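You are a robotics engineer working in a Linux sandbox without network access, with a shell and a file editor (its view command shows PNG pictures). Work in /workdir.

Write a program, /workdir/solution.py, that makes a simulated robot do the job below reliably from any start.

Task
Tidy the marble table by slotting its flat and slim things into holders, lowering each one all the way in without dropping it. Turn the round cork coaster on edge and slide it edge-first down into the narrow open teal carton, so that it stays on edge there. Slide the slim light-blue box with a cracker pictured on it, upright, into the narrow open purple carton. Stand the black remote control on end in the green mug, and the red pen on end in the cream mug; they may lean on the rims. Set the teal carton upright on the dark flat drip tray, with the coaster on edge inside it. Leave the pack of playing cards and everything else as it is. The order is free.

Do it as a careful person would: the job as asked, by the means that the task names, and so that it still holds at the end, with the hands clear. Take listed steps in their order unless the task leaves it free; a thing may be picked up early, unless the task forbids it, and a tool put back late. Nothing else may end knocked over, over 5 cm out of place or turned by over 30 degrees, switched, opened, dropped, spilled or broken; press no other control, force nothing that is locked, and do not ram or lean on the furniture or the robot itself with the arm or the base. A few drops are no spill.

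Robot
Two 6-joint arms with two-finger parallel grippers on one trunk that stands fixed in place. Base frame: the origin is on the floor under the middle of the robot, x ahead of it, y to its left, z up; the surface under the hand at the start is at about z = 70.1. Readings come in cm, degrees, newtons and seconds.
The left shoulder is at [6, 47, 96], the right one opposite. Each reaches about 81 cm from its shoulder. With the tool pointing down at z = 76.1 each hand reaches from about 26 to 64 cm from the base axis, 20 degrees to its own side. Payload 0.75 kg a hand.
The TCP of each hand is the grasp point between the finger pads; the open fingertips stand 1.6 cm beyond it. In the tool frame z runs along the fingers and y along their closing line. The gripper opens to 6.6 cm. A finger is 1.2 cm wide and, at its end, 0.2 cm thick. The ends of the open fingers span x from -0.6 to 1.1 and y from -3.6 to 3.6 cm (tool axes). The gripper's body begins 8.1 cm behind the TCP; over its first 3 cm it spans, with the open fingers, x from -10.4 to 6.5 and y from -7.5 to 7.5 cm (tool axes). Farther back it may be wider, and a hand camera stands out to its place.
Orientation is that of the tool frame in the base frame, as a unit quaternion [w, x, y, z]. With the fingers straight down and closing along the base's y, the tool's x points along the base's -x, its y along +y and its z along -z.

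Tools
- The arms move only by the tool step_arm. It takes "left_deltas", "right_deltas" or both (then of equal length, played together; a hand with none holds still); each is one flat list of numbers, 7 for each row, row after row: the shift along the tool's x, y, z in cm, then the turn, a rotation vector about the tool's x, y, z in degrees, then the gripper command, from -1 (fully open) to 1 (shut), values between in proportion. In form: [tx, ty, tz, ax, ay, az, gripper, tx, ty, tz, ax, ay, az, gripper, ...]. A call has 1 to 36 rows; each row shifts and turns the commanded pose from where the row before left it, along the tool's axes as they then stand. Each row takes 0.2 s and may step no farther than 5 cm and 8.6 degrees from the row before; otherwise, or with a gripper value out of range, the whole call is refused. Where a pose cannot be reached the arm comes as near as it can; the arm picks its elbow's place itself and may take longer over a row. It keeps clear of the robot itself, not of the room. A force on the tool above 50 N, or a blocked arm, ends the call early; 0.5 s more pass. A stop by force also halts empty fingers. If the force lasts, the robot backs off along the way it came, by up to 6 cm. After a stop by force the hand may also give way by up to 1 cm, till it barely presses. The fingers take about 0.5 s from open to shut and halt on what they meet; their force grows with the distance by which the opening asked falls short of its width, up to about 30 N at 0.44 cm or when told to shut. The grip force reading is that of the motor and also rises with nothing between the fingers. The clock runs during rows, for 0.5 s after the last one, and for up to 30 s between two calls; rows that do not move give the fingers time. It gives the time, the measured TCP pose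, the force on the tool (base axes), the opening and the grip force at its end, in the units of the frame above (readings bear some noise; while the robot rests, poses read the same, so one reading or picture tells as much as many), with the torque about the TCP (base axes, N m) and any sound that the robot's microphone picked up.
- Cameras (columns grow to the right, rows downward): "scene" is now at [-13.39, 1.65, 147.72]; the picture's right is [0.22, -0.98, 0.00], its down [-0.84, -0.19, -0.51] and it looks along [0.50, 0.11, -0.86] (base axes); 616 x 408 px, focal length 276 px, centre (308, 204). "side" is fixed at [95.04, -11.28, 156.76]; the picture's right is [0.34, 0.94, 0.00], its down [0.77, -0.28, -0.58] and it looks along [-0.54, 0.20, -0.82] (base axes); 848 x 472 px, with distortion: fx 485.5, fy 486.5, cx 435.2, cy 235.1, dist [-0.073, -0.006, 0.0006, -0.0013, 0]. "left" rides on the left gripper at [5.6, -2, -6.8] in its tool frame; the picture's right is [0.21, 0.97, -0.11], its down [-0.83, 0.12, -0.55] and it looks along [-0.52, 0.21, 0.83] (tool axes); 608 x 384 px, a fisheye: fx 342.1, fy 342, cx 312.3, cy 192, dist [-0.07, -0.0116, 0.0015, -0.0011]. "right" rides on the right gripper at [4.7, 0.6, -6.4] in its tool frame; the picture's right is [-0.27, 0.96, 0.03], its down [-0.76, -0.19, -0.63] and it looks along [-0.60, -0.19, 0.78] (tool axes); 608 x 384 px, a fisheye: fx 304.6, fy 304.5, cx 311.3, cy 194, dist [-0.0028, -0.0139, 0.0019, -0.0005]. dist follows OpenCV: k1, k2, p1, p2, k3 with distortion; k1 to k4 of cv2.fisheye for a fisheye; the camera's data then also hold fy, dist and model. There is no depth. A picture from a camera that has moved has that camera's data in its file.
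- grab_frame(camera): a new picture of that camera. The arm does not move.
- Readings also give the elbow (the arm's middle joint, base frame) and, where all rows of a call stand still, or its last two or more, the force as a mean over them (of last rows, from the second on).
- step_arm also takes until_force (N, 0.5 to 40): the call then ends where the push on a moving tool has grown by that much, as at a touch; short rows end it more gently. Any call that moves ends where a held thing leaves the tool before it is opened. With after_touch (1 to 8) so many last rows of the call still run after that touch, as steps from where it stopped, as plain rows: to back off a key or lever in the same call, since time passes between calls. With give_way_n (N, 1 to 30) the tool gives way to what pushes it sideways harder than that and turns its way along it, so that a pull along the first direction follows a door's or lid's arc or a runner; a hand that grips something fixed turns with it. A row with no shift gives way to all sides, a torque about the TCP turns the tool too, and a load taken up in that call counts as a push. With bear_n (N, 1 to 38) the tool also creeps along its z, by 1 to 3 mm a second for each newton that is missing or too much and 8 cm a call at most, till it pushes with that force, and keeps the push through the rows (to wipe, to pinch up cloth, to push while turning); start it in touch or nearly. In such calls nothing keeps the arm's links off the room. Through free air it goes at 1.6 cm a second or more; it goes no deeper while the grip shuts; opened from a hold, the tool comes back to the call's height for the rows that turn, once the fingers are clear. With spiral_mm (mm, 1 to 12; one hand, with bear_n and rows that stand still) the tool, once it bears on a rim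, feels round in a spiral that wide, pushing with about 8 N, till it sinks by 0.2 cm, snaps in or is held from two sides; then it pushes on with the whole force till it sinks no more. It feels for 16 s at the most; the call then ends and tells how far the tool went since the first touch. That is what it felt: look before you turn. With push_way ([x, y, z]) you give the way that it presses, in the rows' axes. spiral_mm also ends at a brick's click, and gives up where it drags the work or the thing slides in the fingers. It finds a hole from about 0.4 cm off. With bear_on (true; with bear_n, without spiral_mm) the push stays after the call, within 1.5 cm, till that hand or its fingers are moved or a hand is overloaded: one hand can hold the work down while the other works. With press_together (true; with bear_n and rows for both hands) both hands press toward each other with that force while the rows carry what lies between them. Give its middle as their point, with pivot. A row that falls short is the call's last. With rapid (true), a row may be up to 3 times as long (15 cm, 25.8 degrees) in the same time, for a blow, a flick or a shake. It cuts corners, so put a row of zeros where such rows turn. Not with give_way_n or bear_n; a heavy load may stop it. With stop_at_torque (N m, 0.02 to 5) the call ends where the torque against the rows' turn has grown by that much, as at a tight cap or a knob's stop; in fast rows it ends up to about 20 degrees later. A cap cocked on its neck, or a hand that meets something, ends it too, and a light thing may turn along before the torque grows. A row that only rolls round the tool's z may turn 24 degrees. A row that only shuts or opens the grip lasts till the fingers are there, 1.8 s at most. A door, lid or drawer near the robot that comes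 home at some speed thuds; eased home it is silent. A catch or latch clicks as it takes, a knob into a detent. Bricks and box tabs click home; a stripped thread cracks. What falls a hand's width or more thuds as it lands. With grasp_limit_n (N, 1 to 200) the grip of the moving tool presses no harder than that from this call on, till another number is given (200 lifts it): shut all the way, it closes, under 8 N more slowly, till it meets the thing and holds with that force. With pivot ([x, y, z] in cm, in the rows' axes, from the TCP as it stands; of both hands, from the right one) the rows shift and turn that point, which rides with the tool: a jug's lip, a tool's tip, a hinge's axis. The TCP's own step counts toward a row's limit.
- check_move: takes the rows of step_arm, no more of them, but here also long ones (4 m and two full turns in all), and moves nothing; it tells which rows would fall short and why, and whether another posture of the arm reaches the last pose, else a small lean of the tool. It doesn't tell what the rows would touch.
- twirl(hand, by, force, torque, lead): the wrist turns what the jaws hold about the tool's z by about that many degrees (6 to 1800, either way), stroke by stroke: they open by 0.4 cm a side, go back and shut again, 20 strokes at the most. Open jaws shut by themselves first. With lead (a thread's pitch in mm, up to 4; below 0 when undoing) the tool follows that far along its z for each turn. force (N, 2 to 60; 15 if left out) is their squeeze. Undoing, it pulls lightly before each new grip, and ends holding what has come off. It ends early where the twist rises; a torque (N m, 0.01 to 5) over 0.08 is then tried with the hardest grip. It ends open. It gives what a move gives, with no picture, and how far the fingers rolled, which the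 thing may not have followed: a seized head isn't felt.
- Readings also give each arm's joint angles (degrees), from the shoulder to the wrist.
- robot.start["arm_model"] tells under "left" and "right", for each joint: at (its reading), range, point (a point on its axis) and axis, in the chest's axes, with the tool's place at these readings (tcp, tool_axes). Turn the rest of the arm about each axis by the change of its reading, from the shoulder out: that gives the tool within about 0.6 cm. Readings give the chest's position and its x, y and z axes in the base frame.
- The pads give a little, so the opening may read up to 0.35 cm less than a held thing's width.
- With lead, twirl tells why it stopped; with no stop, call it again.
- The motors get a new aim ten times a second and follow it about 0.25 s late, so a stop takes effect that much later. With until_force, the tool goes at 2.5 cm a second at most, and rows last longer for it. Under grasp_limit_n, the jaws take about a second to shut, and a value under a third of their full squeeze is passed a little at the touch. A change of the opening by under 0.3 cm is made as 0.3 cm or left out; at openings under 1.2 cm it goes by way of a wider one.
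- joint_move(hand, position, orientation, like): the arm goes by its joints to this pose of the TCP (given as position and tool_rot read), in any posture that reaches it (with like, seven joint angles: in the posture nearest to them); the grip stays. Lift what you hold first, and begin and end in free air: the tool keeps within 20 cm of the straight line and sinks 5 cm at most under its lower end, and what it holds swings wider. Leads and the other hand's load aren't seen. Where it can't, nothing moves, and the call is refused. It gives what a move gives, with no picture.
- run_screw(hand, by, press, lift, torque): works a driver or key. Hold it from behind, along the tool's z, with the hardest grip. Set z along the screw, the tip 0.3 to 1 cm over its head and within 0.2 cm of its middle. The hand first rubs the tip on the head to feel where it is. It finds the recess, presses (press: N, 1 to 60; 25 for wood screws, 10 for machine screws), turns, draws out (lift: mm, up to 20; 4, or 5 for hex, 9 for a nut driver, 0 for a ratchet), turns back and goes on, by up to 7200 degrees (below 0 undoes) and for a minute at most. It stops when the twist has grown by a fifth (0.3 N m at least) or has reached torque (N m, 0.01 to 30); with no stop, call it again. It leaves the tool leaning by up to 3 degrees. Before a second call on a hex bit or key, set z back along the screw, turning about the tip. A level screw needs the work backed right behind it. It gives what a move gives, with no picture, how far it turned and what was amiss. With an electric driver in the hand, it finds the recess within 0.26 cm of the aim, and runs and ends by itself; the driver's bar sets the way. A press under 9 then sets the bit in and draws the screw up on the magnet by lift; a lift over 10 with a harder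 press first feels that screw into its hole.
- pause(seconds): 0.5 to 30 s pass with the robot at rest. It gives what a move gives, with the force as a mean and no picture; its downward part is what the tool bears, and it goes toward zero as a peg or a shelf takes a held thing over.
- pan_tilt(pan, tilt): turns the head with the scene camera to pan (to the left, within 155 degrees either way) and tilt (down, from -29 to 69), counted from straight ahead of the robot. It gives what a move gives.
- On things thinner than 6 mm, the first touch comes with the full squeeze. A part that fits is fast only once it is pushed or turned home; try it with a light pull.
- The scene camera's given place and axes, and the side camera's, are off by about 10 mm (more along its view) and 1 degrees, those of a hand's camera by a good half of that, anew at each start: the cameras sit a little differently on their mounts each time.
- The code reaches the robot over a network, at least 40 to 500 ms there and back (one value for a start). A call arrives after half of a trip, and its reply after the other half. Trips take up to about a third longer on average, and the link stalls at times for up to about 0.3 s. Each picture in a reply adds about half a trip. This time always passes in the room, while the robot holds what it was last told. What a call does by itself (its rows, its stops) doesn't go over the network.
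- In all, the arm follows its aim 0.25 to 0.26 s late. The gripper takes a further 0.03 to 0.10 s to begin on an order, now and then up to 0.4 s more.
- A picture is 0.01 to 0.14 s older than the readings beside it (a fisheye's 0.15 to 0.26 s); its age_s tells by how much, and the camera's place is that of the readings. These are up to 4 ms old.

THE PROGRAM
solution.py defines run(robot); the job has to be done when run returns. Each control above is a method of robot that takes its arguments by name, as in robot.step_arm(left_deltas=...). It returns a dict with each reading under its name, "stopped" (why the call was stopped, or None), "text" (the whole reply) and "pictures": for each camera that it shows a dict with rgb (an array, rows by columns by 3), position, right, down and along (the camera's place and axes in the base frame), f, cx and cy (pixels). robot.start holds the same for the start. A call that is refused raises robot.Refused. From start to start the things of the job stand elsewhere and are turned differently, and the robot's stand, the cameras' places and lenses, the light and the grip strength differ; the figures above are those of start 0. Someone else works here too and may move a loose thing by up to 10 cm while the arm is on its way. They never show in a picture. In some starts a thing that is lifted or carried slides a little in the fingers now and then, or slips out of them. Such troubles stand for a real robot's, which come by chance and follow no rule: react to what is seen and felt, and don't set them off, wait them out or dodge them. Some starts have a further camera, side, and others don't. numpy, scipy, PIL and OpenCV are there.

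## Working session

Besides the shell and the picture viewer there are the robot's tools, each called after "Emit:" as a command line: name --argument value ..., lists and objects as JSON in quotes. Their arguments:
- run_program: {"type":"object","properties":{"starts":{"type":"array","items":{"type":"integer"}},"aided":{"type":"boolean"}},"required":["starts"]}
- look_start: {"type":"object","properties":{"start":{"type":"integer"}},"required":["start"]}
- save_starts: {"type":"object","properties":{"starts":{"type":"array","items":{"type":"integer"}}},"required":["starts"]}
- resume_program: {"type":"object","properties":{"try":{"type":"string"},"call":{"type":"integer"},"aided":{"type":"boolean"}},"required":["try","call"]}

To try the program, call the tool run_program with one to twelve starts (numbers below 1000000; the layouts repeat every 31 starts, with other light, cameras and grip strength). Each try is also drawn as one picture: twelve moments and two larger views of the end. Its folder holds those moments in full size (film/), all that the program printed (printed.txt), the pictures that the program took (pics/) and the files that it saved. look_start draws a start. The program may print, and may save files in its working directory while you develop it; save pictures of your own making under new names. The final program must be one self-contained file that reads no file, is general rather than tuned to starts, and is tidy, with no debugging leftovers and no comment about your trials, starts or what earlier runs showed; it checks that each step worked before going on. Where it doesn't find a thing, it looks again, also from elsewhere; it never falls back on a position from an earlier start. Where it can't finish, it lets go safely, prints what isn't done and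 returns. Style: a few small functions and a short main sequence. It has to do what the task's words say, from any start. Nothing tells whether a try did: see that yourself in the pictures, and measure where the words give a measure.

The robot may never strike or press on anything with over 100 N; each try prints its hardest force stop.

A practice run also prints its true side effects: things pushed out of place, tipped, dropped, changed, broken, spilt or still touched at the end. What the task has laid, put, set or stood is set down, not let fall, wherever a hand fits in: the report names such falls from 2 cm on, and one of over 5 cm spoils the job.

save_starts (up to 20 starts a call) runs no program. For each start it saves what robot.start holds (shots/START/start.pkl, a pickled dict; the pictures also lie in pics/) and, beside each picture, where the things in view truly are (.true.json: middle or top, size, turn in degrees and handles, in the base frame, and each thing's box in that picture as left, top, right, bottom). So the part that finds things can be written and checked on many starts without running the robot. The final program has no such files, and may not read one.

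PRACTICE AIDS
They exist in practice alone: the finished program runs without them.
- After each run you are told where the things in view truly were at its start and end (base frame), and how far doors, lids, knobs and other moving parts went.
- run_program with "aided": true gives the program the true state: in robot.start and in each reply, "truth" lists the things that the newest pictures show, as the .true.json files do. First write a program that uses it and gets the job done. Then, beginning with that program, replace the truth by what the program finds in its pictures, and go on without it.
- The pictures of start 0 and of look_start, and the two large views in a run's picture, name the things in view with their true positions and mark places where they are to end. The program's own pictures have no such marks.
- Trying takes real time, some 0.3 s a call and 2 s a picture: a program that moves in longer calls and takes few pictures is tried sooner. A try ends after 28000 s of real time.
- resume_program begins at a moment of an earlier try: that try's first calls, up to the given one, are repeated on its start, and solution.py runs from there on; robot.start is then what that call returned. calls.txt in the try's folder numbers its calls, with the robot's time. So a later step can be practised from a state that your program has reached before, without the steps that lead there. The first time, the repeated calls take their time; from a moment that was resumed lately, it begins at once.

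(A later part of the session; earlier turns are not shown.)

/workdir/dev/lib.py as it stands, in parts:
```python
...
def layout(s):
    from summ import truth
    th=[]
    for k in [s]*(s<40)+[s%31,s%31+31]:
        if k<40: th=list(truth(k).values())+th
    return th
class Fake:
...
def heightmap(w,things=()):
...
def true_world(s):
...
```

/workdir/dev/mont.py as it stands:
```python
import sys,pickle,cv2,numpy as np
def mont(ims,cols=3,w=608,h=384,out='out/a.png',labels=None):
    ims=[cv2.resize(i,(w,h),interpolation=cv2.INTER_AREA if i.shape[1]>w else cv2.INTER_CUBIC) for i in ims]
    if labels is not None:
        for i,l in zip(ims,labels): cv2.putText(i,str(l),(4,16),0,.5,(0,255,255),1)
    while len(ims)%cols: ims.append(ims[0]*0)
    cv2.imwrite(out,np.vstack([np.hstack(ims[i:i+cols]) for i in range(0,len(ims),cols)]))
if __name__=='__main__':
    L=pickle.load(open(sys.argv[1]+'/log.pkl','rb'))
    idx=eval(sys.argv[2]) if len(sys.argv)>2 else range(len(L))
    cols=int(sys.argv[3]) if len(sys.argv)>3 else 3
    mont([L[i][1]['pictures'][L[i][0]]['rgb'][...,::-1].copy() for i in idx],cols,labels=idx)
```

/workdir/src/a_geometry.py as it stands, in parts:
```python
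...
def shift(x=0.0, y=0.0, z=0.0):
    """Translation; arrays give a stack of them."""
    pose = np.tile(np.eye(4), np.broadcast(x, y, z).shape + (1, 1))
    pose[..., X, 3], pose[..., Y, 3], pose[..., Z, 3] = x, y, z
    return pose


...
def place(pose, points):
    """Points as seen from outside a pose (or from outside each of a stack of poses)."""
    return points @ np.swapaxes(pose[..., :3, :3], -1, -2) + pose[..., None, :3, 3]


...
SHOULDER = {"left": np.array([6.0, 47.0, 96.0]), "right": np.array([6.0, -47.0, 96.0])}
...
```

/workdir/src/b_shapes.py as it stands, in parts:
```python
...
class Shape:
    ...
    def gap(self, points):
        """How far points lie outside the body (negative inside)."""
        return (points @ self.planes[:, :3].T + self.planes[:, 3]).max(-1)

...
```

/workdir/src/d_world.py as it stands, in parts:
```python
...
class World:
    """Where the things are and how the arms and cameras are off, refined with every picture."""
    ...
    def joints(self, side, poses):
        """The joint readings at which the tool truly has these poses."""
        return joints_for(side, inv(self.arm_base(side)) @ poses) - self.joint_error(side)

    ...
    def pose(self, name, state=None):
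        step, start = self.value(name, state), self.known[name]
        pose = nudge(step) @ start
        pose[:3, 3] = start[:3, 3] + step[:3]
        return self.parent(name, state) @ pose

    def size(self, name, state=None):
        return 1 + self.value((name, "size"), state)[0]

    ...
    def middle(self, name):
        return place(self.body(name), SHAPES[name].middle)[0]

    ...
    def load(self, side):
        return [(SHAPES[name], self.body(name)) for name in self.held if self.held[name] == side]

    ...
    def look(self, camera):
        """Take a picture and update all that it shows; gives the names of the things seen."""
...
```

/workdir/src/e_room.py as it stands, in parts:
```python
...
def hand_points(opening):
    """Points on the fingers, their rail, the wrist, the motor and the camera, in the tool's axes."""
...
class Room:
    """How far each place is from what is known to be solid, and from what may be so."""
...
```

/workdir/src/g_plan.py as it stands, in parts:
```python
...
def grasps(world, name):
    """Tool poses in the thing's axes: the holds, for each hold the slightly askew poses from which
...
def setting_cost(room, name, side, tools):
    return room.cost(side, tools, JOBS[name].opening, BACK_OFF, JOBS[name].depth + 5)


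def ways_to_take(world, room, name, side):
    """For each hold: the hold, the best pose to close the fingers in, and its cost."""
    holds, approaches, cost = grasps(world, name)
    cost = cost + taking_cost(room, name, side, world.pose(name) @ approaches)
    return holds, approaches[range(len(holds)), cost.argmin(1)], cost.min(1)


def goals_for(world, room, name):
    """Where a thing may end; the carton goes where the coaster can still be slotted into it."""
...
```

View /workdir/out/a.png

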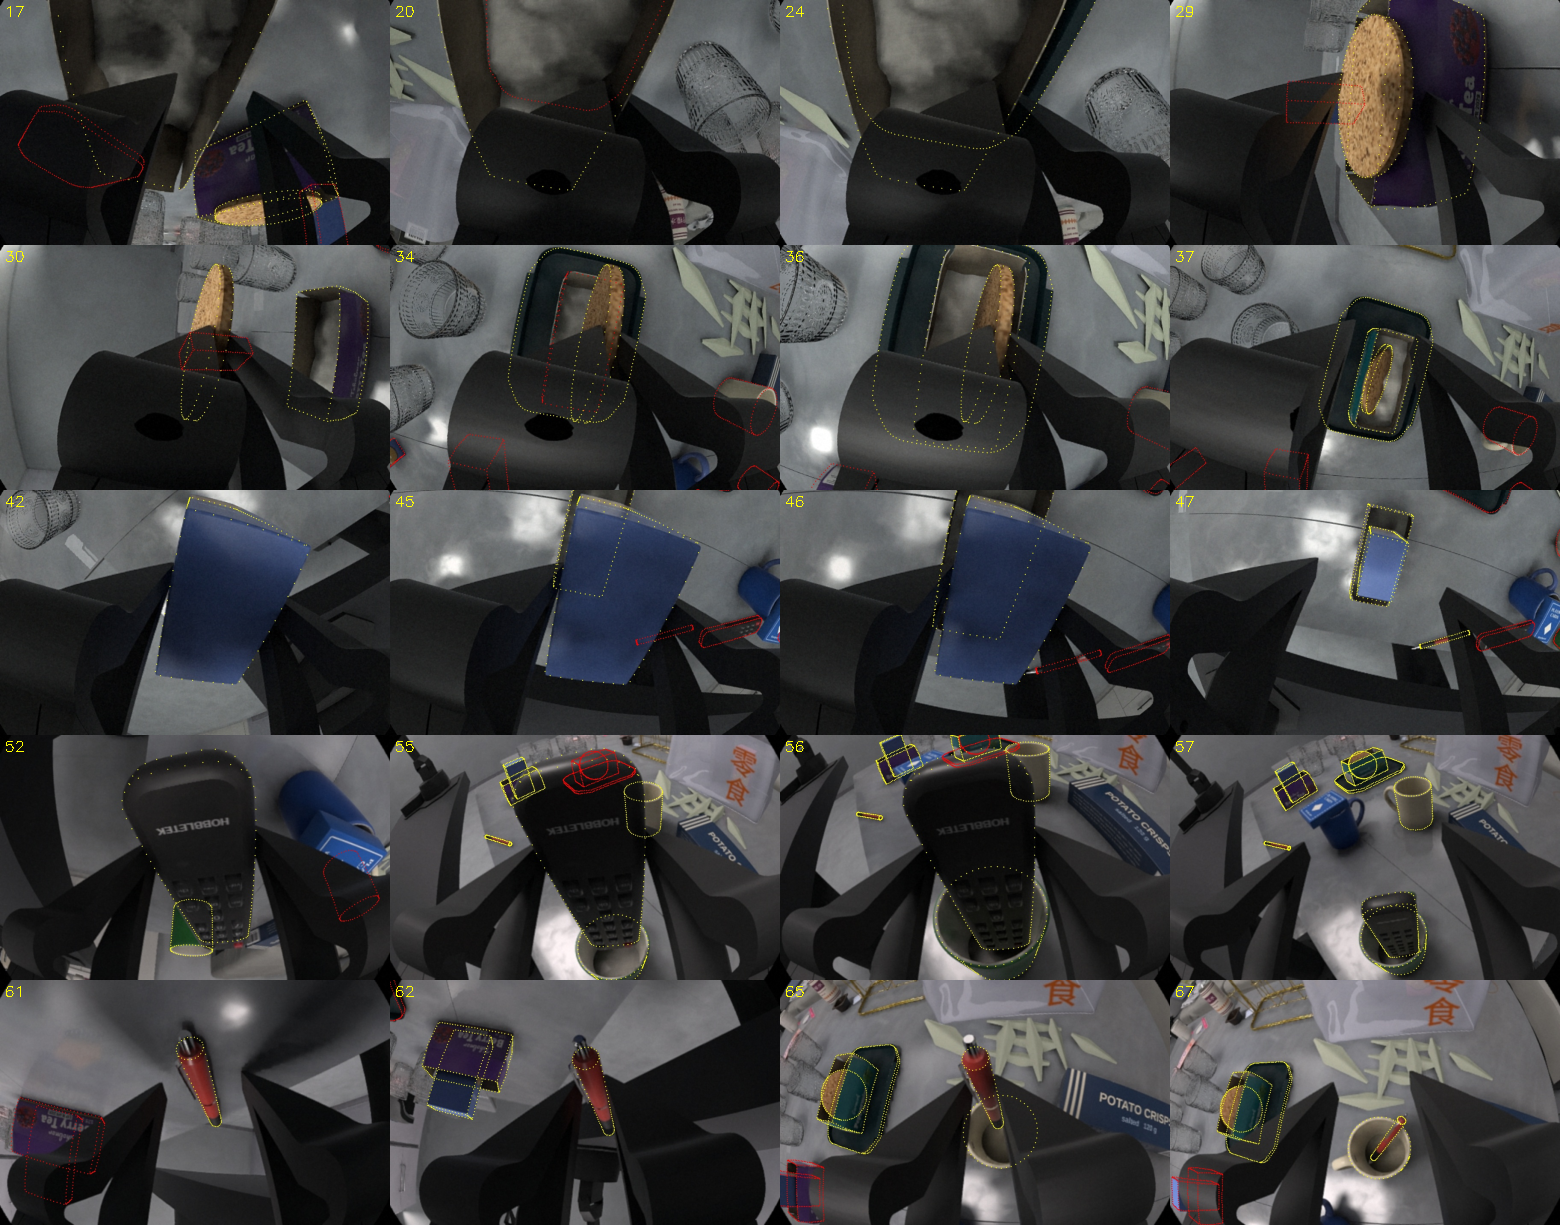

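```bash
cd /workdir && ls runs/012_start1 | grep -v "^[ol]0"; du -sh runs/012_start1; df -h /workdir | tail -1; tail -3 runs/012_start1/calls.txt | cut -c1-200; ls runs/012_start1/pics | head -5
```

```text
calls.txt
film
film.png
notes.txt
pics
printed.txt
solution.py
72M	runs/012_start1
/dev/vda        252G  2.4G   79G   3% /
221 446.9 s step_arm
222 448.8 s step_arm
223 449.0 s grab_frame
000_left.json
000_left.png
000_right.json
000_right.png
000_scene.json
```

Emit:
run_program --starts '[0,2,3,4,8,11]' --aided true

```text
start 0: the program ran to its end; ended at 515 s after 248 calls; force stops 0; side effects: none; picture: runs/013_start0/film.png
truly, at the start (base frame, cm): remote control middle [34.2, -9.4, 71.0], turned -1.0 degrees; pen middle [29.0, 21.5, 70.6], turned -50.0 degrees; mug top [61.1, -9.9, 70.8], turned 2.0 degrees; coaster middle [43.4, 30.2, 77.7], turned -86.0 degrees; tea carton top [39.2, 8.2, 70.4], turned 166.0 degrees; cracker box middle [30.3, 51.9, 76.2], turned 158.0 degrees; tea carton top [43.4, 30.2, 70.4], turned 4.0 degrees; peppermint tea box middle [39.2, 8.2, 73.8], turned 166.0 degrees; drip tray middle [67.9, 18.5, 70.9], turned -75.0 degrees; pack of cards middle [44.0, -2.9, 80.5], turned -86.0 degrees; berry tea box middle [43.4, 30.2, 73.8], turned 4.0 degrees; mug middle [47.3, -2.6, 74.9], turned 4.0 degrees; embossed glass middle [52.9, 47.5, 75.5], turned -51.0 degrees; mug middle [44.9, -26.2, 74.9], turned -83.0 degrees; embossed glass middle [65.2, 38.8, 75.5], turned 25.0 degrees; embossed glass middle [51.3, 60.7, 75.5], turned -121.0 degrees
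truly, at the end (base frame, cm): remote control middle [44.7, -24.3, 79.6], turned 41.0 degrees; pen middle [60.4, -10.1, 76.7], turned 13.0 degrees; mug top [61.1, -9.9, 70.8], turned 2.0 degrees; coaster middle [66.3, 20.9, 75.4], turned 132.0 degrees; tea carton top [66.9, 20.5, 70.7], turned 129.0 degrees; cracker box middle [43.4, 30.4, 76.5], turned -86.0 degrees; peppermint tea box middle [66.9, 20.5, 74.1], turned 129.0 degrees; drip tray middle [67.9, 18.5, 70.9], turned -75.0 degrees; embossed glass middle [51.3, 60.7, 75.5], turned -121.0 degrees
truly, parts that move: tea box flap turns from 0 (shut) to 160 (open) degrees: 85.3 at the start, 85.3 to 85.3 on the way, 85.3 at the end
Trying again: the teal carton or the load has shifted

start 2: the program ran to its end; ended at 436 s after 236 calls; force stops 0; side effects: none; picture: runs/013_start2/film.png
truly, at the start (base frame, cm): remote control middle [26.4, -8.4, 70.9], turned -14.0 degrees; mug top [38.6, -31.8, 70.7], turned -79.0 degrees; pen middle [24.1, 10.4, 70.5], turned -156.0 degrees; mug top [56.1, -9.9, 70.7], turned 172.0 degrees; coaster middle [35.9, 28.1, 77.8], turned -86.0 degrees; tea carton top [40.0, 6.0, 70.3], turned 16.0 degrees; cracker box middle [34.5, 51.8, 76.2], turned -137.0 degrees; tea carton top [35.9, 28.1, 70.3], turned 4.0 degrees; peppermint tea box middle [40.0, 6.0, 73.7], turned 16.0 degrees; drip tray middle [68.6, 23.1, 70.8], turned 27.0 degrees; pack of cards middle [36.9, -4.9, 80.4], turned -86.0 degrees; mug middle [40.2, -4.7, 74.7], turned 4.0 degrees; berry tea box middle [35.9, 28.1, 73.7], turned 4.0 degrees; mug middle [54.3, -9.6, 74.7], turned 172.0 degrees; embossed glass middle [47.2, 47.8, 75.2], turned 12.0 degrees;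 embossed glass middle [57.5, 35.5, 75.2], turned 27.0 degrees
truly, at the end (base frame, cm): remote control middle [38.7, -33.1, 78.7], turned -155.0 degrees; mug top [38.0, -31.7, 70.7], turned -78.0 degrees; pen middle [55.2, -9.6, 76.5], turned -26.0 degrees; mug top [56.0, -9.8, 70.7], turned 172.0 degrees; coaster middle [66.6, 22.6, 75.4], turned -166.0 degrees; tea carton top [66.7, 22.7, 70.6], turned 14.0 degrees; cracker box middle [35.9, 28.3, 76.5], turned 95.0 degrees; peppermint tea box middle [66.7, 22.7, 74.0], turned 14.0 degrees; drip tray middle [68.6, 23.1, 70.8], turned 27.0 degrees; embossed glass middle [43.7, 58.7, 75.2], turned -49.0 degrees
truly, parts that move: tea box flap turns from 0 (shut) to 160 (open) degrees: 75.7 at the start, 75.7 to 75.7 on the way, 75.7 at the end
Trying again: the cream mug is not where it was

start 3: the program ran to its end; ended at 418 s after 214 calls; force stops 0; side effects: none; picture: runs/013_start3/film.png
truly, at the start (base frame, cm): remote control middle [26.8, -12.9, 70.8], turned 178.0 degrees; mug top [38.9, -36.0, 70.7], turned -173.0 degrees; pen middle [35.9, 8.3, 70.5], turned -106.0 degrees; coaster middle [44.1, 22.9, 77.6], turned -93.0 degrees; tea carton top [48.4, 4.5, 70.2], turned 79.0 degrees; cracker box middle [32.4, 32.3, 76.1], turned -88.0 degrees; tea carton top [44.1, 22.9, 70.2], turned -3.0 degrees; peppermint tea box middle [48.4, 4.5, 73.6], turned 79.0 degrees; drip tray middle [64.0, 10.2, 70.7], turned 84.0 degrees; pack of cards middle [41.0, -10.0, 80.5], turned -93.0 degrees; mug middle [44.3, -10.2, 74.7], turned -3.0 degrees; berry tea box middle [44.1, 22.9, 73.6], turned -3.0 degrees; mug middle [51.3, -19.9, 74.7], turned -13.0 degrees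; mug middle [37.1, -36.2, 74.7], turned -173.0 degrees; embossed glass middle [67.5, 30.2, 75.4], turned -21.0 degrees; embossed glass middle [63.1, 45.4, 75.4], turned -75.0 degrees
truly, at the end (base frame, cm): remote control middle [38.6, -36.2, 79.4], turned -176.0 degrees; mug top [38.9, -36.0, 70.7], turned -173.0 degrees; pen middle [51.0, -17.6, 77.4], turned 49.0 degrees; coaster middle [64.8, 11.1, 75.3], turned -72.0 degrees; tea carton top [64.3, 11.6, 70.5], turned 108.0 degrees; cracker box middle [44.5, 23.1, 76.4], turned -93.0 degrees; tea carton top [44.1, 22.9, 70.2], turned -3.0 degrees; peppermint tea box middle [64.3, 11.6, 73.9], turned 108.0 degrees; drip tray middle [64.0, 10.2, 70.7], turned 84.0 degrees

start 4: the program ran to its end; ended at 421 s after 220 calls; force stops 0; side effects: none; picture: runs/013_start4/film.png
truly, at the start (base frame, cm): remote control middle [27.8, 15.4, 72.2], turned 26.0 degrees; mug top [43.4, -7.7, 72.1], turned -79.0 degrees; pen middle [26.5, 42.7, 71.9], turned -112.0 degrees; mug top [55.7, 10.3, 72.1], turned 87.0 degrees; coaster middle [38.6, 51.7, 79.3], turned -89.0 degrees; tea carton top [38.3, 36.2, 71.7], turned -102.0 degrees; cracker box middle [42.9, 62.2, 77.7], turned -74.0 degrees; peppermint tea box middle [38.3, 36.2, 75.2], turned -102.0 degrees; drip tray middle [66.9, 40.1, 72.1], turned -87.0 degrees; pack of cards middle [37.9, 18.7, 81.8], turned -89.0 degrees; mug middle [41.2, 18.7, 76.1], turned 1.0 degrees; mug middle [43.7, -9.5, 76.1], turned -79.0 degrees; berry tea box middle [38.6, 51.7, 75.2], turned 1.0 degrees; mug middle [55.7, 12.1, 76.1], turned 87.0 degrees; crisp box middle [56.7, -11.4, 73.6], turned -83.0 degrees; embossed glass middle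 [51.9, 70.2, 76.6], turned 3.0 degrees
truly, at the end (base frame, cm): remote control middle [43.7, -7.4, 80.8], turned 71.0 degrees; mug top [43.4, -7.7, 72.1], turned -79.0 degrees; pen middle [54.5, 8.1, 78.8], turned -116.0 degrees; mug top [55.6, 10.3, 72.1], turned 87.0 degrees; coaster middle [67.0, 40.1, 76.0], turned -146.0 degrees; tea carton top [66.6, 41.5, 72.0], turned -74.0 degrees; cracker box middle [38.7, 51.6, 78.0], turned -87.0 degrees; peppermint tea box middle [66.6, 41.5, 75.5], turned -74.0 degrees; drip tray middle [66.9, 40.1, 72.1], turned -87.0 degrees; berry tea box middle [38.6, 51.5, 75.2], turned 2.0 degrees; embossed glass middle [51.9, 70.2, 76.6], turned 3.0 degrees; embossed glass middle [49.2, 87.9, 76.6], turned -125.0 degrees
truly, parts that move: bottle flip cap turns from 0 (shut) to 150 (open) degrees: 128 at the start, 128 to 128 on the way, 128 at the end; tea box flap turns from 0 (shut) to 160 (open) degrees: 80 at the start, 80 to 80 on the way, 80 at the end

start 8: the program ran to its end; ended at 440 s after 259 calls; force stops 0; side effects: none; picture: runs/013_start8/film.png
truly, at the start (base frame, cm): remote control middle [22.7, -15.4, 72.1], turned -179.0 degrees; mug top [39.9, -26.9, 71.9], turned 157.0 degrees; pen middle [28.0, 5.0, 71.7], turned -143.0 degrees; mug top [55.6, -10.0, 71.9], turned 138.0 degrees; coaster middle [33.6, 24.8, 78.9], turned -84.0 degrees; tea carton top [39.8, 6.4, 71.5], turned 82.0 degrees; cracker box middle [22.8, 37.5, 77.4], turned 177.0 degrees; tea carton top [33.6, 24.8, 71.5], turned 6.0 degrees; peppermint tea box middle [39.8, 6.4, 74.9], turned 82.0 degrees; drip tray middle [60.3, 21.0, 72.0], turned 27.0 degrees; pack of cards middle [35.5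, -8.2, 81.6], turned -84.0 degrees; mug middle [38.7, -7.9, 76.0], turned 6.0 degrees; berry tea box middle [33.6, 24.8, 74.9], turned 6.0 degrees; mug middle [38.2, -26.2, 76.0], turned 157.0 degrees; embossed glass middle [55.6, 36.2, 76.5], turned 56.0 degrees; mug middle [54.3, -8.8, 76.0], turned 138.0 degrees
truly, at the end (base frame, cm): remote control middle [39.1, -25.7, 80.0], turned -133.0 degrees; mug top [40.2, -26.7, 71.9], turned 157.0 degrees; pen middle [55.6, -9.2, 77.7], turned -94.0 degrees; mug top [55.6, -10.0, 71.9], turned 139.0 degrees; coaster middle [33.7, 24.7, 78.9], turned -84.0 degrees; tea carton top [58.4, 21.9, 71.8], turned 27.0 degrees; cracker box middle [33.7, 24.6, 85.4], turned 97.0 degrees; tea carton top [33.6, 24.8, 71.5], turned 6.0 degrees; peppermint tea box middle [58.4, 21.9, 75.2], turned 27.0 degrees; drip tray middle [60.3, 21.0, 72.0], turned 27.0 degrees; embossed glass middle [44.8, 63.1, 76.5], turned -72.0 degrees
Trying again: there is no room to take the coaster
Trying again: there is no room to take the coaster
Trying again: there is no room to take the coaster
Trying again: there is no room to take the coaster
Trying again: there is no room to take the coaster
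Trying again: there is no room to take the coaster
Trying again: there is no room to take the coaster
Trying again: the cracker box is not where it was
Trying again: the cracker box is not where it was
Trying again: the cracker box is not where it was
Trying again: the cracker box is not where it was
Trying again: the cracker box is not where it was
Trying again: the cracker box is not where it was
Trying again: the cracker box is not where it was
Not done: the coaster is not in the teal carton.
Not done: the cracker box is not in the purple carton.

start 11: the program ran to its end; ended at 467 s after 236 calls; force stops 0; side effects: none; picture: runs/013_start11/film.png
truly, at the start (base frame, cm): remote control middle [22.4, -3.9, 71.6], turned -178.0 degrees; pen middle [24.8, 12.9, 71.3], turned -153.0 degrees; mug top [53.7, -9.0, 71.5], turned 74.0 degrees; coaster middle [36.8, 26.0, 78.3], turned -91.0 degrees; tea carton top [40.1, 5.1, 71.0], turned 103.0 degrees; cracker box middle [39.6, 48.6, 76.8], turned 42.0 degrees; tea carton top [36.8, 26.0, 71.0], turned -1.0 degrees; peppermint tea box middle [40.1, 5.1, 74.4], turned 103.0 degrees; drip tray middle [62.2, 13.2, 71.5], turned 12.0 degrees; pack of cards middle [34.9, -7.0, 81.3], turned -91.0 degrees; embossed glass middle [50.7, 38.2, 76.2], turned -6.0 degrees; berry tea box middle [36.8, 26.0, 74.4], turned -1.0 degrees; mug middle [38.2, -7.0, 75.5], turned -1.0 degrees; embossed glass middle [59.9, 32.4, 76.2], turned -35.0 degrees; embossed glass middle [58.5, 51.7, 76.2], turned -62.0 degrees; mug middle [54.2, -7.3, 75.5], turned 74.0 degrees
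truly, at the end (base frame, cm): remote control middle [35.5, -26.9, 80.2], turned 163.0 degrees; pen middle [54.6, -9.0, 77.3], turned 153.0 degrees; mug top [53.7, -9.0, 71.5], turned 74.0 degrees; coaster middle [61.3, 14.6, 76.0], turned 11.0 degrees; tea carton top [60.0, 14.2, 71.3], turned -168.0 degrees; cracker box middle [37.1, 26.1, 77.1], turned -90.0 degrees; peppermint tea box middle [60.0, 14.2, 74.7], turned -168.0 degrees; drip tray middle [62.2, 13.2, 71.5], turned 12.0 degrees; embossed glass middle [48.6, 63.2, 76.2], turned -133.0 degrees
truly, parts that move: tea box flap turns from 0 (shut) to 160 (open) degrees: 80 at the start, 80 to 80 on the way, 80 at the end
```

```bash
cd /workdir && export OMP_NUM_THREADS=1 && cat >> dev/lib.py <<'E'
def NOTE(*a): pass
def at(run,i):
    "world just before picture i, and that picture's camera"
    d0=glob.glob(f'/workdir/runs/{run}')[0]
    cam,p,st,tr=pickle.load(open(f'{d0}/l{i:03d}.pkl','rb'));p['rgb']=cv2.imdecode(p['rgb'],1)
    f=Fake(pickle.load(open('/workdir/shots/0/start.pkl','rb')));w=World(f);d=pickle.loads(st)
    w.belief.mean=d.pop('mean');w.belief.cov=d.pop('cov');w.clutter=np.unpackbits(d.pop('bits'))[:w.clutter.size].reshape(w.clutter.shape)>0;w.__dict__.update(d)
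    f.cur={'pictures':{cam:p},'truth':tr};return w,cam
E
cat > dev/n.sh <<'E'
#!/bin/bash
# notes without moves
grep -v "^         move" /workdir/runs/$1/notes.txt | sed 's/  */ /g; s/\[ /[/g; s/ \]/]/g; s/-0\. /0 /g; s/\b0\. /0 /g' | cut -c1-190
E
chmod +x dev/n.sh; dev/n.sh 013_start8 | grep -n -B3 -m1 "PLAN coaster"; dev/n.sh 013_start2 | grep -B12 -A8 SETBACK;  dev/n.sh 013_start0 | grep -B8 -A6 SETBACK;  for s in 8 11; do dev/n.sh 013_start$s | grep -A14 "> push" | grep -v " no "; done
python3 - <<'E'
exec(open('dev/lib.py').read())
w,c=at('013_start8',26)
cv2.imwrite('out/b.png',heightmap(w,layout(8)))
print(inv(w.pose('coaster'))@w.pose('purple carton'),w.size('coaster'),w.size('purple carton'))
print(grasps(w,'coaster')[2].min(1))
E
```

```text
44-confirm tray [0 0 0 0 0.1 -0.] [-0.1 0.1 1.4 -0.5 0.6 0.]
45-> let_go teal carton
46- pic 23 left 146.0 teal remo pen tray LOST {'purple carton'} [0.1 0 0.2 0.1 -0.1 -0.2]
47:PLAN coaster left inf False False
 no coaster [65.58 22.2 75.17] sup 0.14 share 0.63 match -0.37
 new remote [39.39 -33.21 78.98] sup 0.70 share 0.64 match 0.61
 pic 69 scene 386.0 gree crac purp teal remo tray T:pen [0.37 -1.11 -1.41] tilt 55 z93.6
 pic 70 right 389.9 gree remo pen* [0 -0.1 -0.1 0.1 0 0.3] T:pen [0.13 -0.42 -1.48] tilt 54 z83.8
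 no coaster [67.38 22.53 75.11] sup 0.29 share 0.76 match -0.42
 new remote [38.9 -33.05 79.06] sup 0.59 share 0.44 match 0.42
 pic 71 scene 389.9 gree crac purp teal remo tray T:pen [0.12 -0.43 -1.48] tilt 54 z83.8
 new remote [39.56 -33.3 78.87] sup 0.72 share 0.82 match 0.74
 pic 72 right 393.7 gree remo pen* [0 0 0 0 0 -0.] T:pen [-0.21 -0.31 -1.17] tilt 49 z91.5
 no coaster [67.08 22.35 75.09] sup 0.12 share 0.73 match -0.53
 new remote [39.38 -33.06 78.9] sup 0.66 share 0.65 match 0.63
 pic 73 scene 393.7 gree crac purp teal remo tray T:pen [-0.21 -0.32 -1.17] tilt 49 z91.5
! SETBACK slot_in the cream mug is not where it was
 no coaster [67.85 22.52 75.27] sup 0.46 share 0.81 match -0.34
 new cream mug [57.4 -9.96 74.83] sup 0.76 share 1.00 match 0.98
 pic 74 scene 393.7 gree crac purp teal crea remo tray T:pen [-0.21 -0.33 -1.18] tilt 49 z91.5
> slot_in pen
 no remote [39.53 -33.57 79.02] sup 0.00 share 0.00 match 0.00
 pic 75 right 400.6 crea pen* [0.2 -0.3 0.1 0.4 0.2 -0.] T:pen [0.27 -0.17 -0.37] tilt 41 z97.1
 pic 76 right 404.6 pen* [-0.2 0 -0.1 -0.1 -0.2 -0.1] T:pen [0.03 -0.07 -0.42] tilt 97 z84.2
 no coaster [67.45 22.44 75.7] sup 0.27 share 0.81 match -0.40
 pic 13 scene 85.5 coas gree crac purp teal crea remo pen tray 
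PLAN teal carton left 1.2 False False
> pick teal carton
 pic 14 left 97.7 coas gree purp teal remo [0 0.1 0 -0.3 0 0.2]
 pic 15 left 101.4 gree teal remo [-0.1 0.1 0 -0.1 -0.1 -0.1]
confirm teal carton [0 0 0 0 0 0.1] [-1.8 -0.1 3.6 0.4 0.2 0.4]
 new teal carton [40.5 9.62 73.67] sup 0.62 share 0.73 match -0.03
 pic 16 left 103.8 gree teal [-0.6 -0.6 0.4 1.3 -0.8 0.7]
! SETBACK pick the teal carton or the load has shifted
PLAN teal carton left 1.1 False False
> pick teal carton
 pic 17 left 110.8 coas gree purp crea remo tray [0.6 0.3 -0.5 -1. 0.9 -0.7]
 pic 18 scene 110.8 coas gree crac purp teal crea remo pen 
 pic 19 left 114.0 coas gree purp teal crea tray [0.2 -0.1 -0.1 0 0 -0.]
 pic 20 left 118.4 gree teal remo [0 -0.1 0 0.1 0 0.1]
> push remote
 pic 47 left 277.4 remo [0 0.1 0 -0.4 0.1 0.4]
 pic 48 left 282.0 remo [-0.1 0 0 -0.1 -0.2 0.]
confirm remote [0 0 0 0.1 0.1 0.1] [2.4 1.8 2.9 0.1 0.3 -0.]
 pic 49 left 285.1 remo [0 0 0 0 -0.1 -0.]
confirm remote [0 0 0 0 0 0.] [0.1 0 -0.1 0 0.1 -0.3]
 pic 50 left 292.0 remo [0.2 -0.1 0.1 0.3 0.3 -0.2]
confirm remote [-0.1 0.1 0.1 0 0 0.] [0.6 0.3 0.6 0.1 0.4 -0.1]
 new remote [27.16 -4.12 71.57] sup 0.85 share 1.00 match 0.47
 pic 51 left 303.1 remo [0 -0.1 0 0.1 -0.1 0.1]
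PLAN remote right 1.2 False False
> pick remote
 pic 52 right 326.1 gree crea remo pen [0 0 -0.2 0.1 0.1 -0.2]
 pic 53 right 329.7 gree remo [0 0 0 0.1 0 0.2]
confirm remote [0 0 0 0 0 0.] [0.6 -0.1 3.9 0.1 -0.1 -0.1]
[[ 0.96 -0.28 -0.    0.2 ]
 [ 0.28  0.96 -0.01  0.5 ]
 [ 0.    0.01  1.   -7.55]
 [ 0.    0.    0.    1.  ]] 0.9748531432859828 0.9883977590854797
[1.8  1.8  1.55 1.55 1.26 1.26 0.96 0.96 0.69 0.69 0.96 0.96 1.26 1.26 1.55 1.55 1.8  1.8  0.12 0.12 0.07 0.07 0.02 0.02 0.   0.   0.   0.   0.   0.   0.02 0.02 0.07 0.07 0.12 0.12]
```

```bash
cd /workdir && cat > dev/ov.py <<'E'
import sys,glob,cv2
sys.path.insert(0,'/workdir/dev')
from mont import mont
# usage: ov.py cols run:idx,idx run:idx
cols=int(sys.argv[1]);ims=[];lab=[]
for a in sys.argv[2:]:
    r,idx=a.split(':')
    for i in eval('['+idx+']'):
        im=cv2.imread(f'/workdir/runs/{r}/o{i:03d}.jpg')
        if im is not None: ims.append(im);lab.append(r.split('start')[1]+':'+str(i))
w=min(900,1560//cols);mont(ims,cols,w,int(w*.63),labels=lab)
E
dev/n.sh 013_start8 | sed -n 24,46p | grep pic; dev/n.sh 013_start2 | grep "pic 6[2-8]"; python3 dev/ov.py 3 013_start0:15,16,17 013_start8:14,15,16 013_start2:68,70,73
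```

```text
 pic 13 scene 82.7 coas gree crac purp teal remo pen tray 
> pick teal carton
 pic 14 left 93.7 gree teal pen tray [0 0 0 0 -0.2 -0.1]
 pic 15 left 97.2 gree teal pen tray [0 0 0 0 0 0.]
 pic 16 left 99.5 teal pen tray [0 0 0.1 0 0 0.]
 pic 17 left 106.6 purp teal pen [0 0 0 0 0 0.1]
 pic 18 left 116.1 teal* pen [0 0 -0.1 0 -0.1 -0.] T:teal [-1.12 -0.42 0.2] tilt 1 z83.5
 pic 19 left 121.5 teal* pen tray LOST {'purple carton'} [0 0 0 0 0 0.1] T:teal [-0.8 -0.78 0.19] tilt 29 z91.2
 pic 20 left 125.1 crac teal* tray LOST {'purple carton'} [0 0.1 -0.1 -0.2 0 0.1] T:teal [-0.84 -0.42 0.18] tilt 1 z78.7
 pic 21 left 130.2 crac teal* tray LOST {'purple carton'} [0 0 0 0 0 0.] T:teal [-0.78 -0.44 0.19] tilt 1 z75.2
 pic 22 left 136.8 crac teal* tray LOST {'purple carton'} [0 0 0 0.1 0 -0.] T:teal [-0.75 -0.47 0.15] tilt 1 z72.5
 pic 23 left 146.0 teal remo pen tray LOST {'purple carton'} [0.1 0 0.2 0.1 -0.1 -0.2]
 pic 62 right 343.6 coas gree teal remo [-0.1 -0.1 -0.1 -0.2 0 -0.1]
 pic 63 right 357.2 purp pen tray [0.1 0 0 0 0 0.2]
 pic 64 right 360.5 purp pen [0 0 0 0 0 0.]
 pic 65 right 363.6 pen [0 0 0 0 0 0.1]
 pic 66 right 370.5 pen [0 0.1 -0.1 -0.1 0 -0.]
 pic 67 right 377.9 purp pen* [-0.1 -0.2 0.1 0.2 0 0.1] T:pen [-0.4 1.22 -2.01] tilt 31 z77.6
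 pic 68 right 386.0 gree remo pen* [-0.1 0 0.1 -0.1 -0.2 -0.2] T:pen [0.41 -1.12 -1.42] tilt 55 z93.6
```

View /workdir/out/a.png

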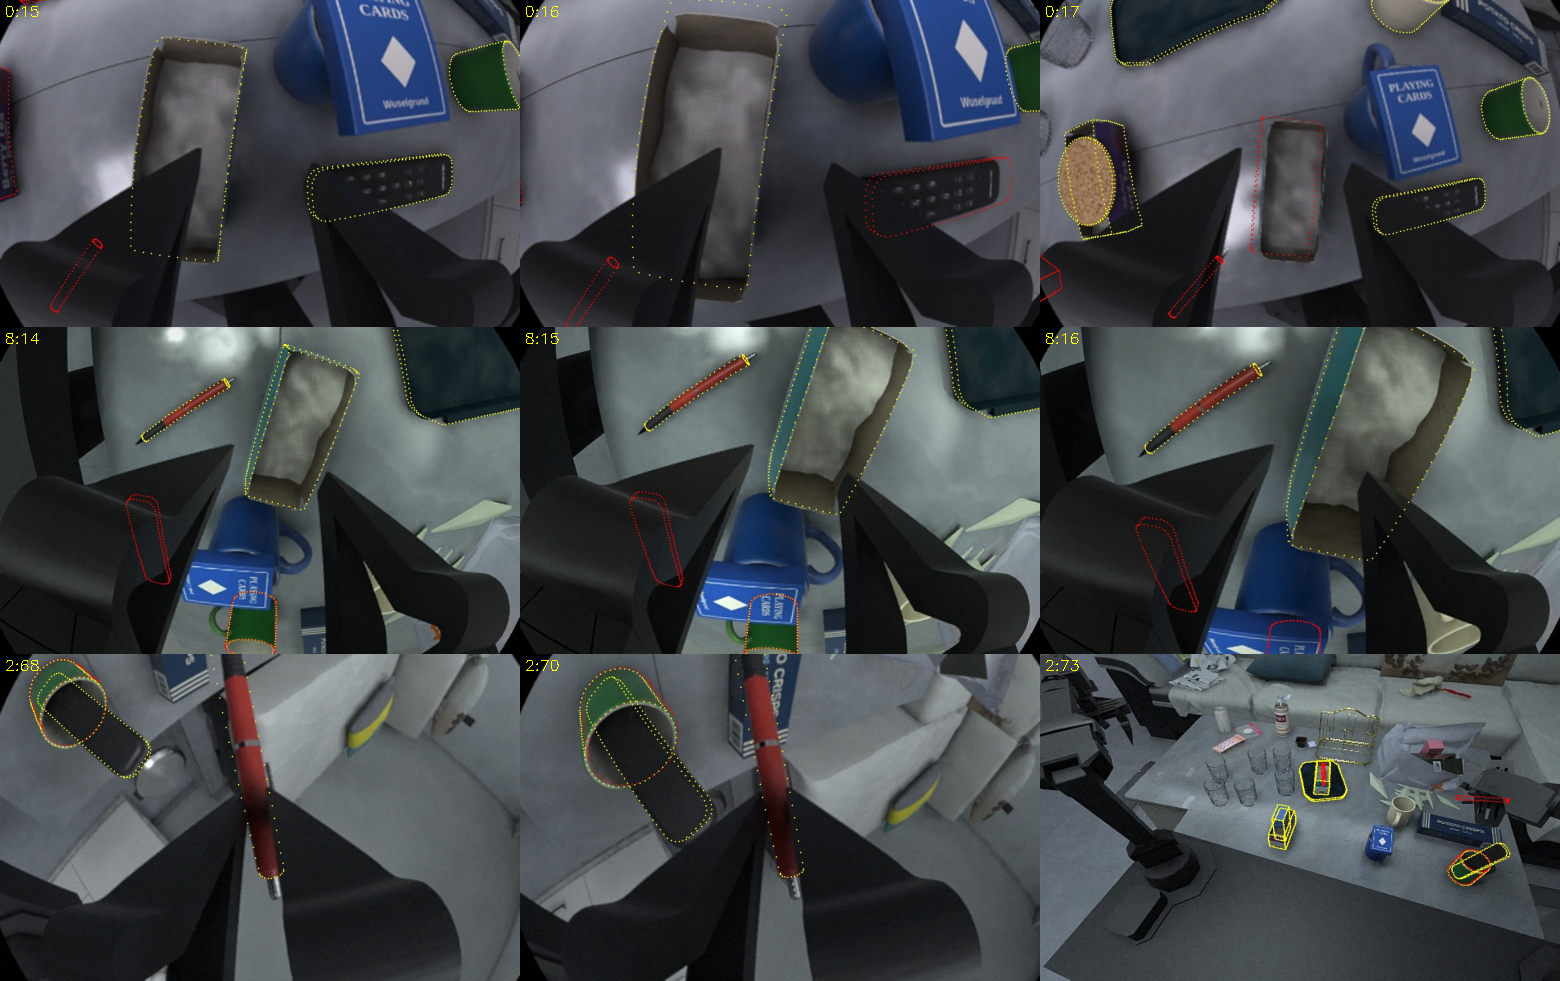

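```bash
cd /workdir && export OMP_NUM_THREADS=1 && python3 - <<'E'
exec(open('dev/lib.py').read())
w,c=at('013_start8',24)
room=Room(w,'coaster')
for side in SHOULDER:
    h,a,t=ways_to_take(w,room,'coaster',side);print(side,t)
    g,c=goals_for(w,room,'coaster');print(setting_cost(room,'coaster',side,g[:,None]@h).min())
w2=true_world(8);w2.known.pop('teal carton');r2=Room(w2,'coaster');h,a,t=ways_to_take(w2,r2,'coaster','left');print(t)
T=w2.pose('coaster')@a[t.argmin()];print(T,w2.joints('left',np.array([T,T@shift(z=-4),shift(z=13)@T])))
P=hand_points(4);g=room.gap(room.solid,place(T,P));print(g.min(),P[g.argmin()],place(T,P)[g.argmin()])
for n in w.known: print(n,w.middle(n))
w,c=at('013_start0',16)
_f=World.fit
def fit(s,n,*a):
    f=_f(s,n,*a);print(n,f.support,f.share,f.match,f.surprise);return f
World.fit=fit;w.look(c)
E
python3 dev/ov.py 3 013_start8:13,17,19,23,24,25
```

```text
left [inf inf inf inf inf inf inf inf inf inf inf inf inf inf inf inf inf inf inf inf inf inf inf inf inf inf inf inf inf inf inf inf inf inf inf inf]
0.0
right [inf inf inf inf inf inf inf inf inf inf inf inf inf inf inf inf inf inf inf inf inf inf inf inf inf inf inf inf inf inf inf inf inf inf inf inf]
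inf
[1.   0.81 0.93 0.64 0.55 0.49 0.57  inf 1.19  inf  inf  inf  inf  inf  inf  inf  inf  inf  inf 3.2  2.97 0.85 2.04 0.4  0.64 0.64 1.55 1.57  inf  inf  inf  inf  inf  inf  inf  inf]
[[-0.91  0.16  0.37 33.59]
 [ 0.41  0.36  0.84 20.05]
 [ 0.    0.92 -0.39 79.63]
 [ 0.    0.    0.    1.  ]] [[-65.33  53.02  83.63  44.22  97.65 -58.66]
 [-68.46  54.5   76.13  42.53 103.58 -56.13]
 [-65.33  36.81  85.38  46.56 107.83 -48.12]]
3.7381958134984536 [  3.2  -3.2 -22.5] [21.74  1.29 85.47]
coaster [34.49 25.2  78.68]
green mug [ 41.25 -26.49  75.66]
teal carton [59.13 22.5  75.19]
cream mug [ 41.23 -26.44  75.7 ]
pen [29.3   5.55 71.31]
tray [61.17 21.67 71.82]
remote [ 23.92 -15.05  71.65]
purple carton [41.11  9.24 74.81]
cracker box [23.61 37.84 76.97]
coaster 0.0 0.0 0.0 0.0
green mug 0.3 0.5762732136207802 0.14437850817206993 0.4566818889759802
green mug 0.45 0.43493963788015166 0.33328267893268415 20.79402154267718
cracker box 0.0 0.0 0.0 0.0
purple carton 0.0 0.0 0.0 0.0
teal carton 0.22950819672131148 0.7663402242459139 -0.11365863574231178 5.155680210671982
teal carton 0.08333333333333333 0.7642240162129132 -0.1798824257273999 0.4849356251843959
teal carton 0.6181818181818182 0.7253372104611644 -0.03492290758584108 0.8030433582912955
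cream mug 0.0 0.0 0.0 0.0
remote 0.4727272727272727 0.6585075627935043 0.4362966570156654 2.8058462849742454
remote 0.45454545454545453 0.6615754162432899 0.4334674746354448 2.87688344284049
remote 0.7708333333333334 0.47191963307256873 0.3664745159086848 0.20346957503498717
remote 0.4727272727272727 0.658514947567897 0.4363022166747606 2.789200032273373
remote 0.3492063492063492 0.598197612320787 0.4678589562521108 0.33314154809868424
remote 0.4727272727272727 0.6585267912010921 0.43631276873532826 2.7854773394606003
remote 0.42857142857142855 0.11873561250412551 0.05526051390065729 1.2294903787777223
pen 0.0 0.0 0.0 0.0
tray 0.0 0.0 0.0 0.0
```

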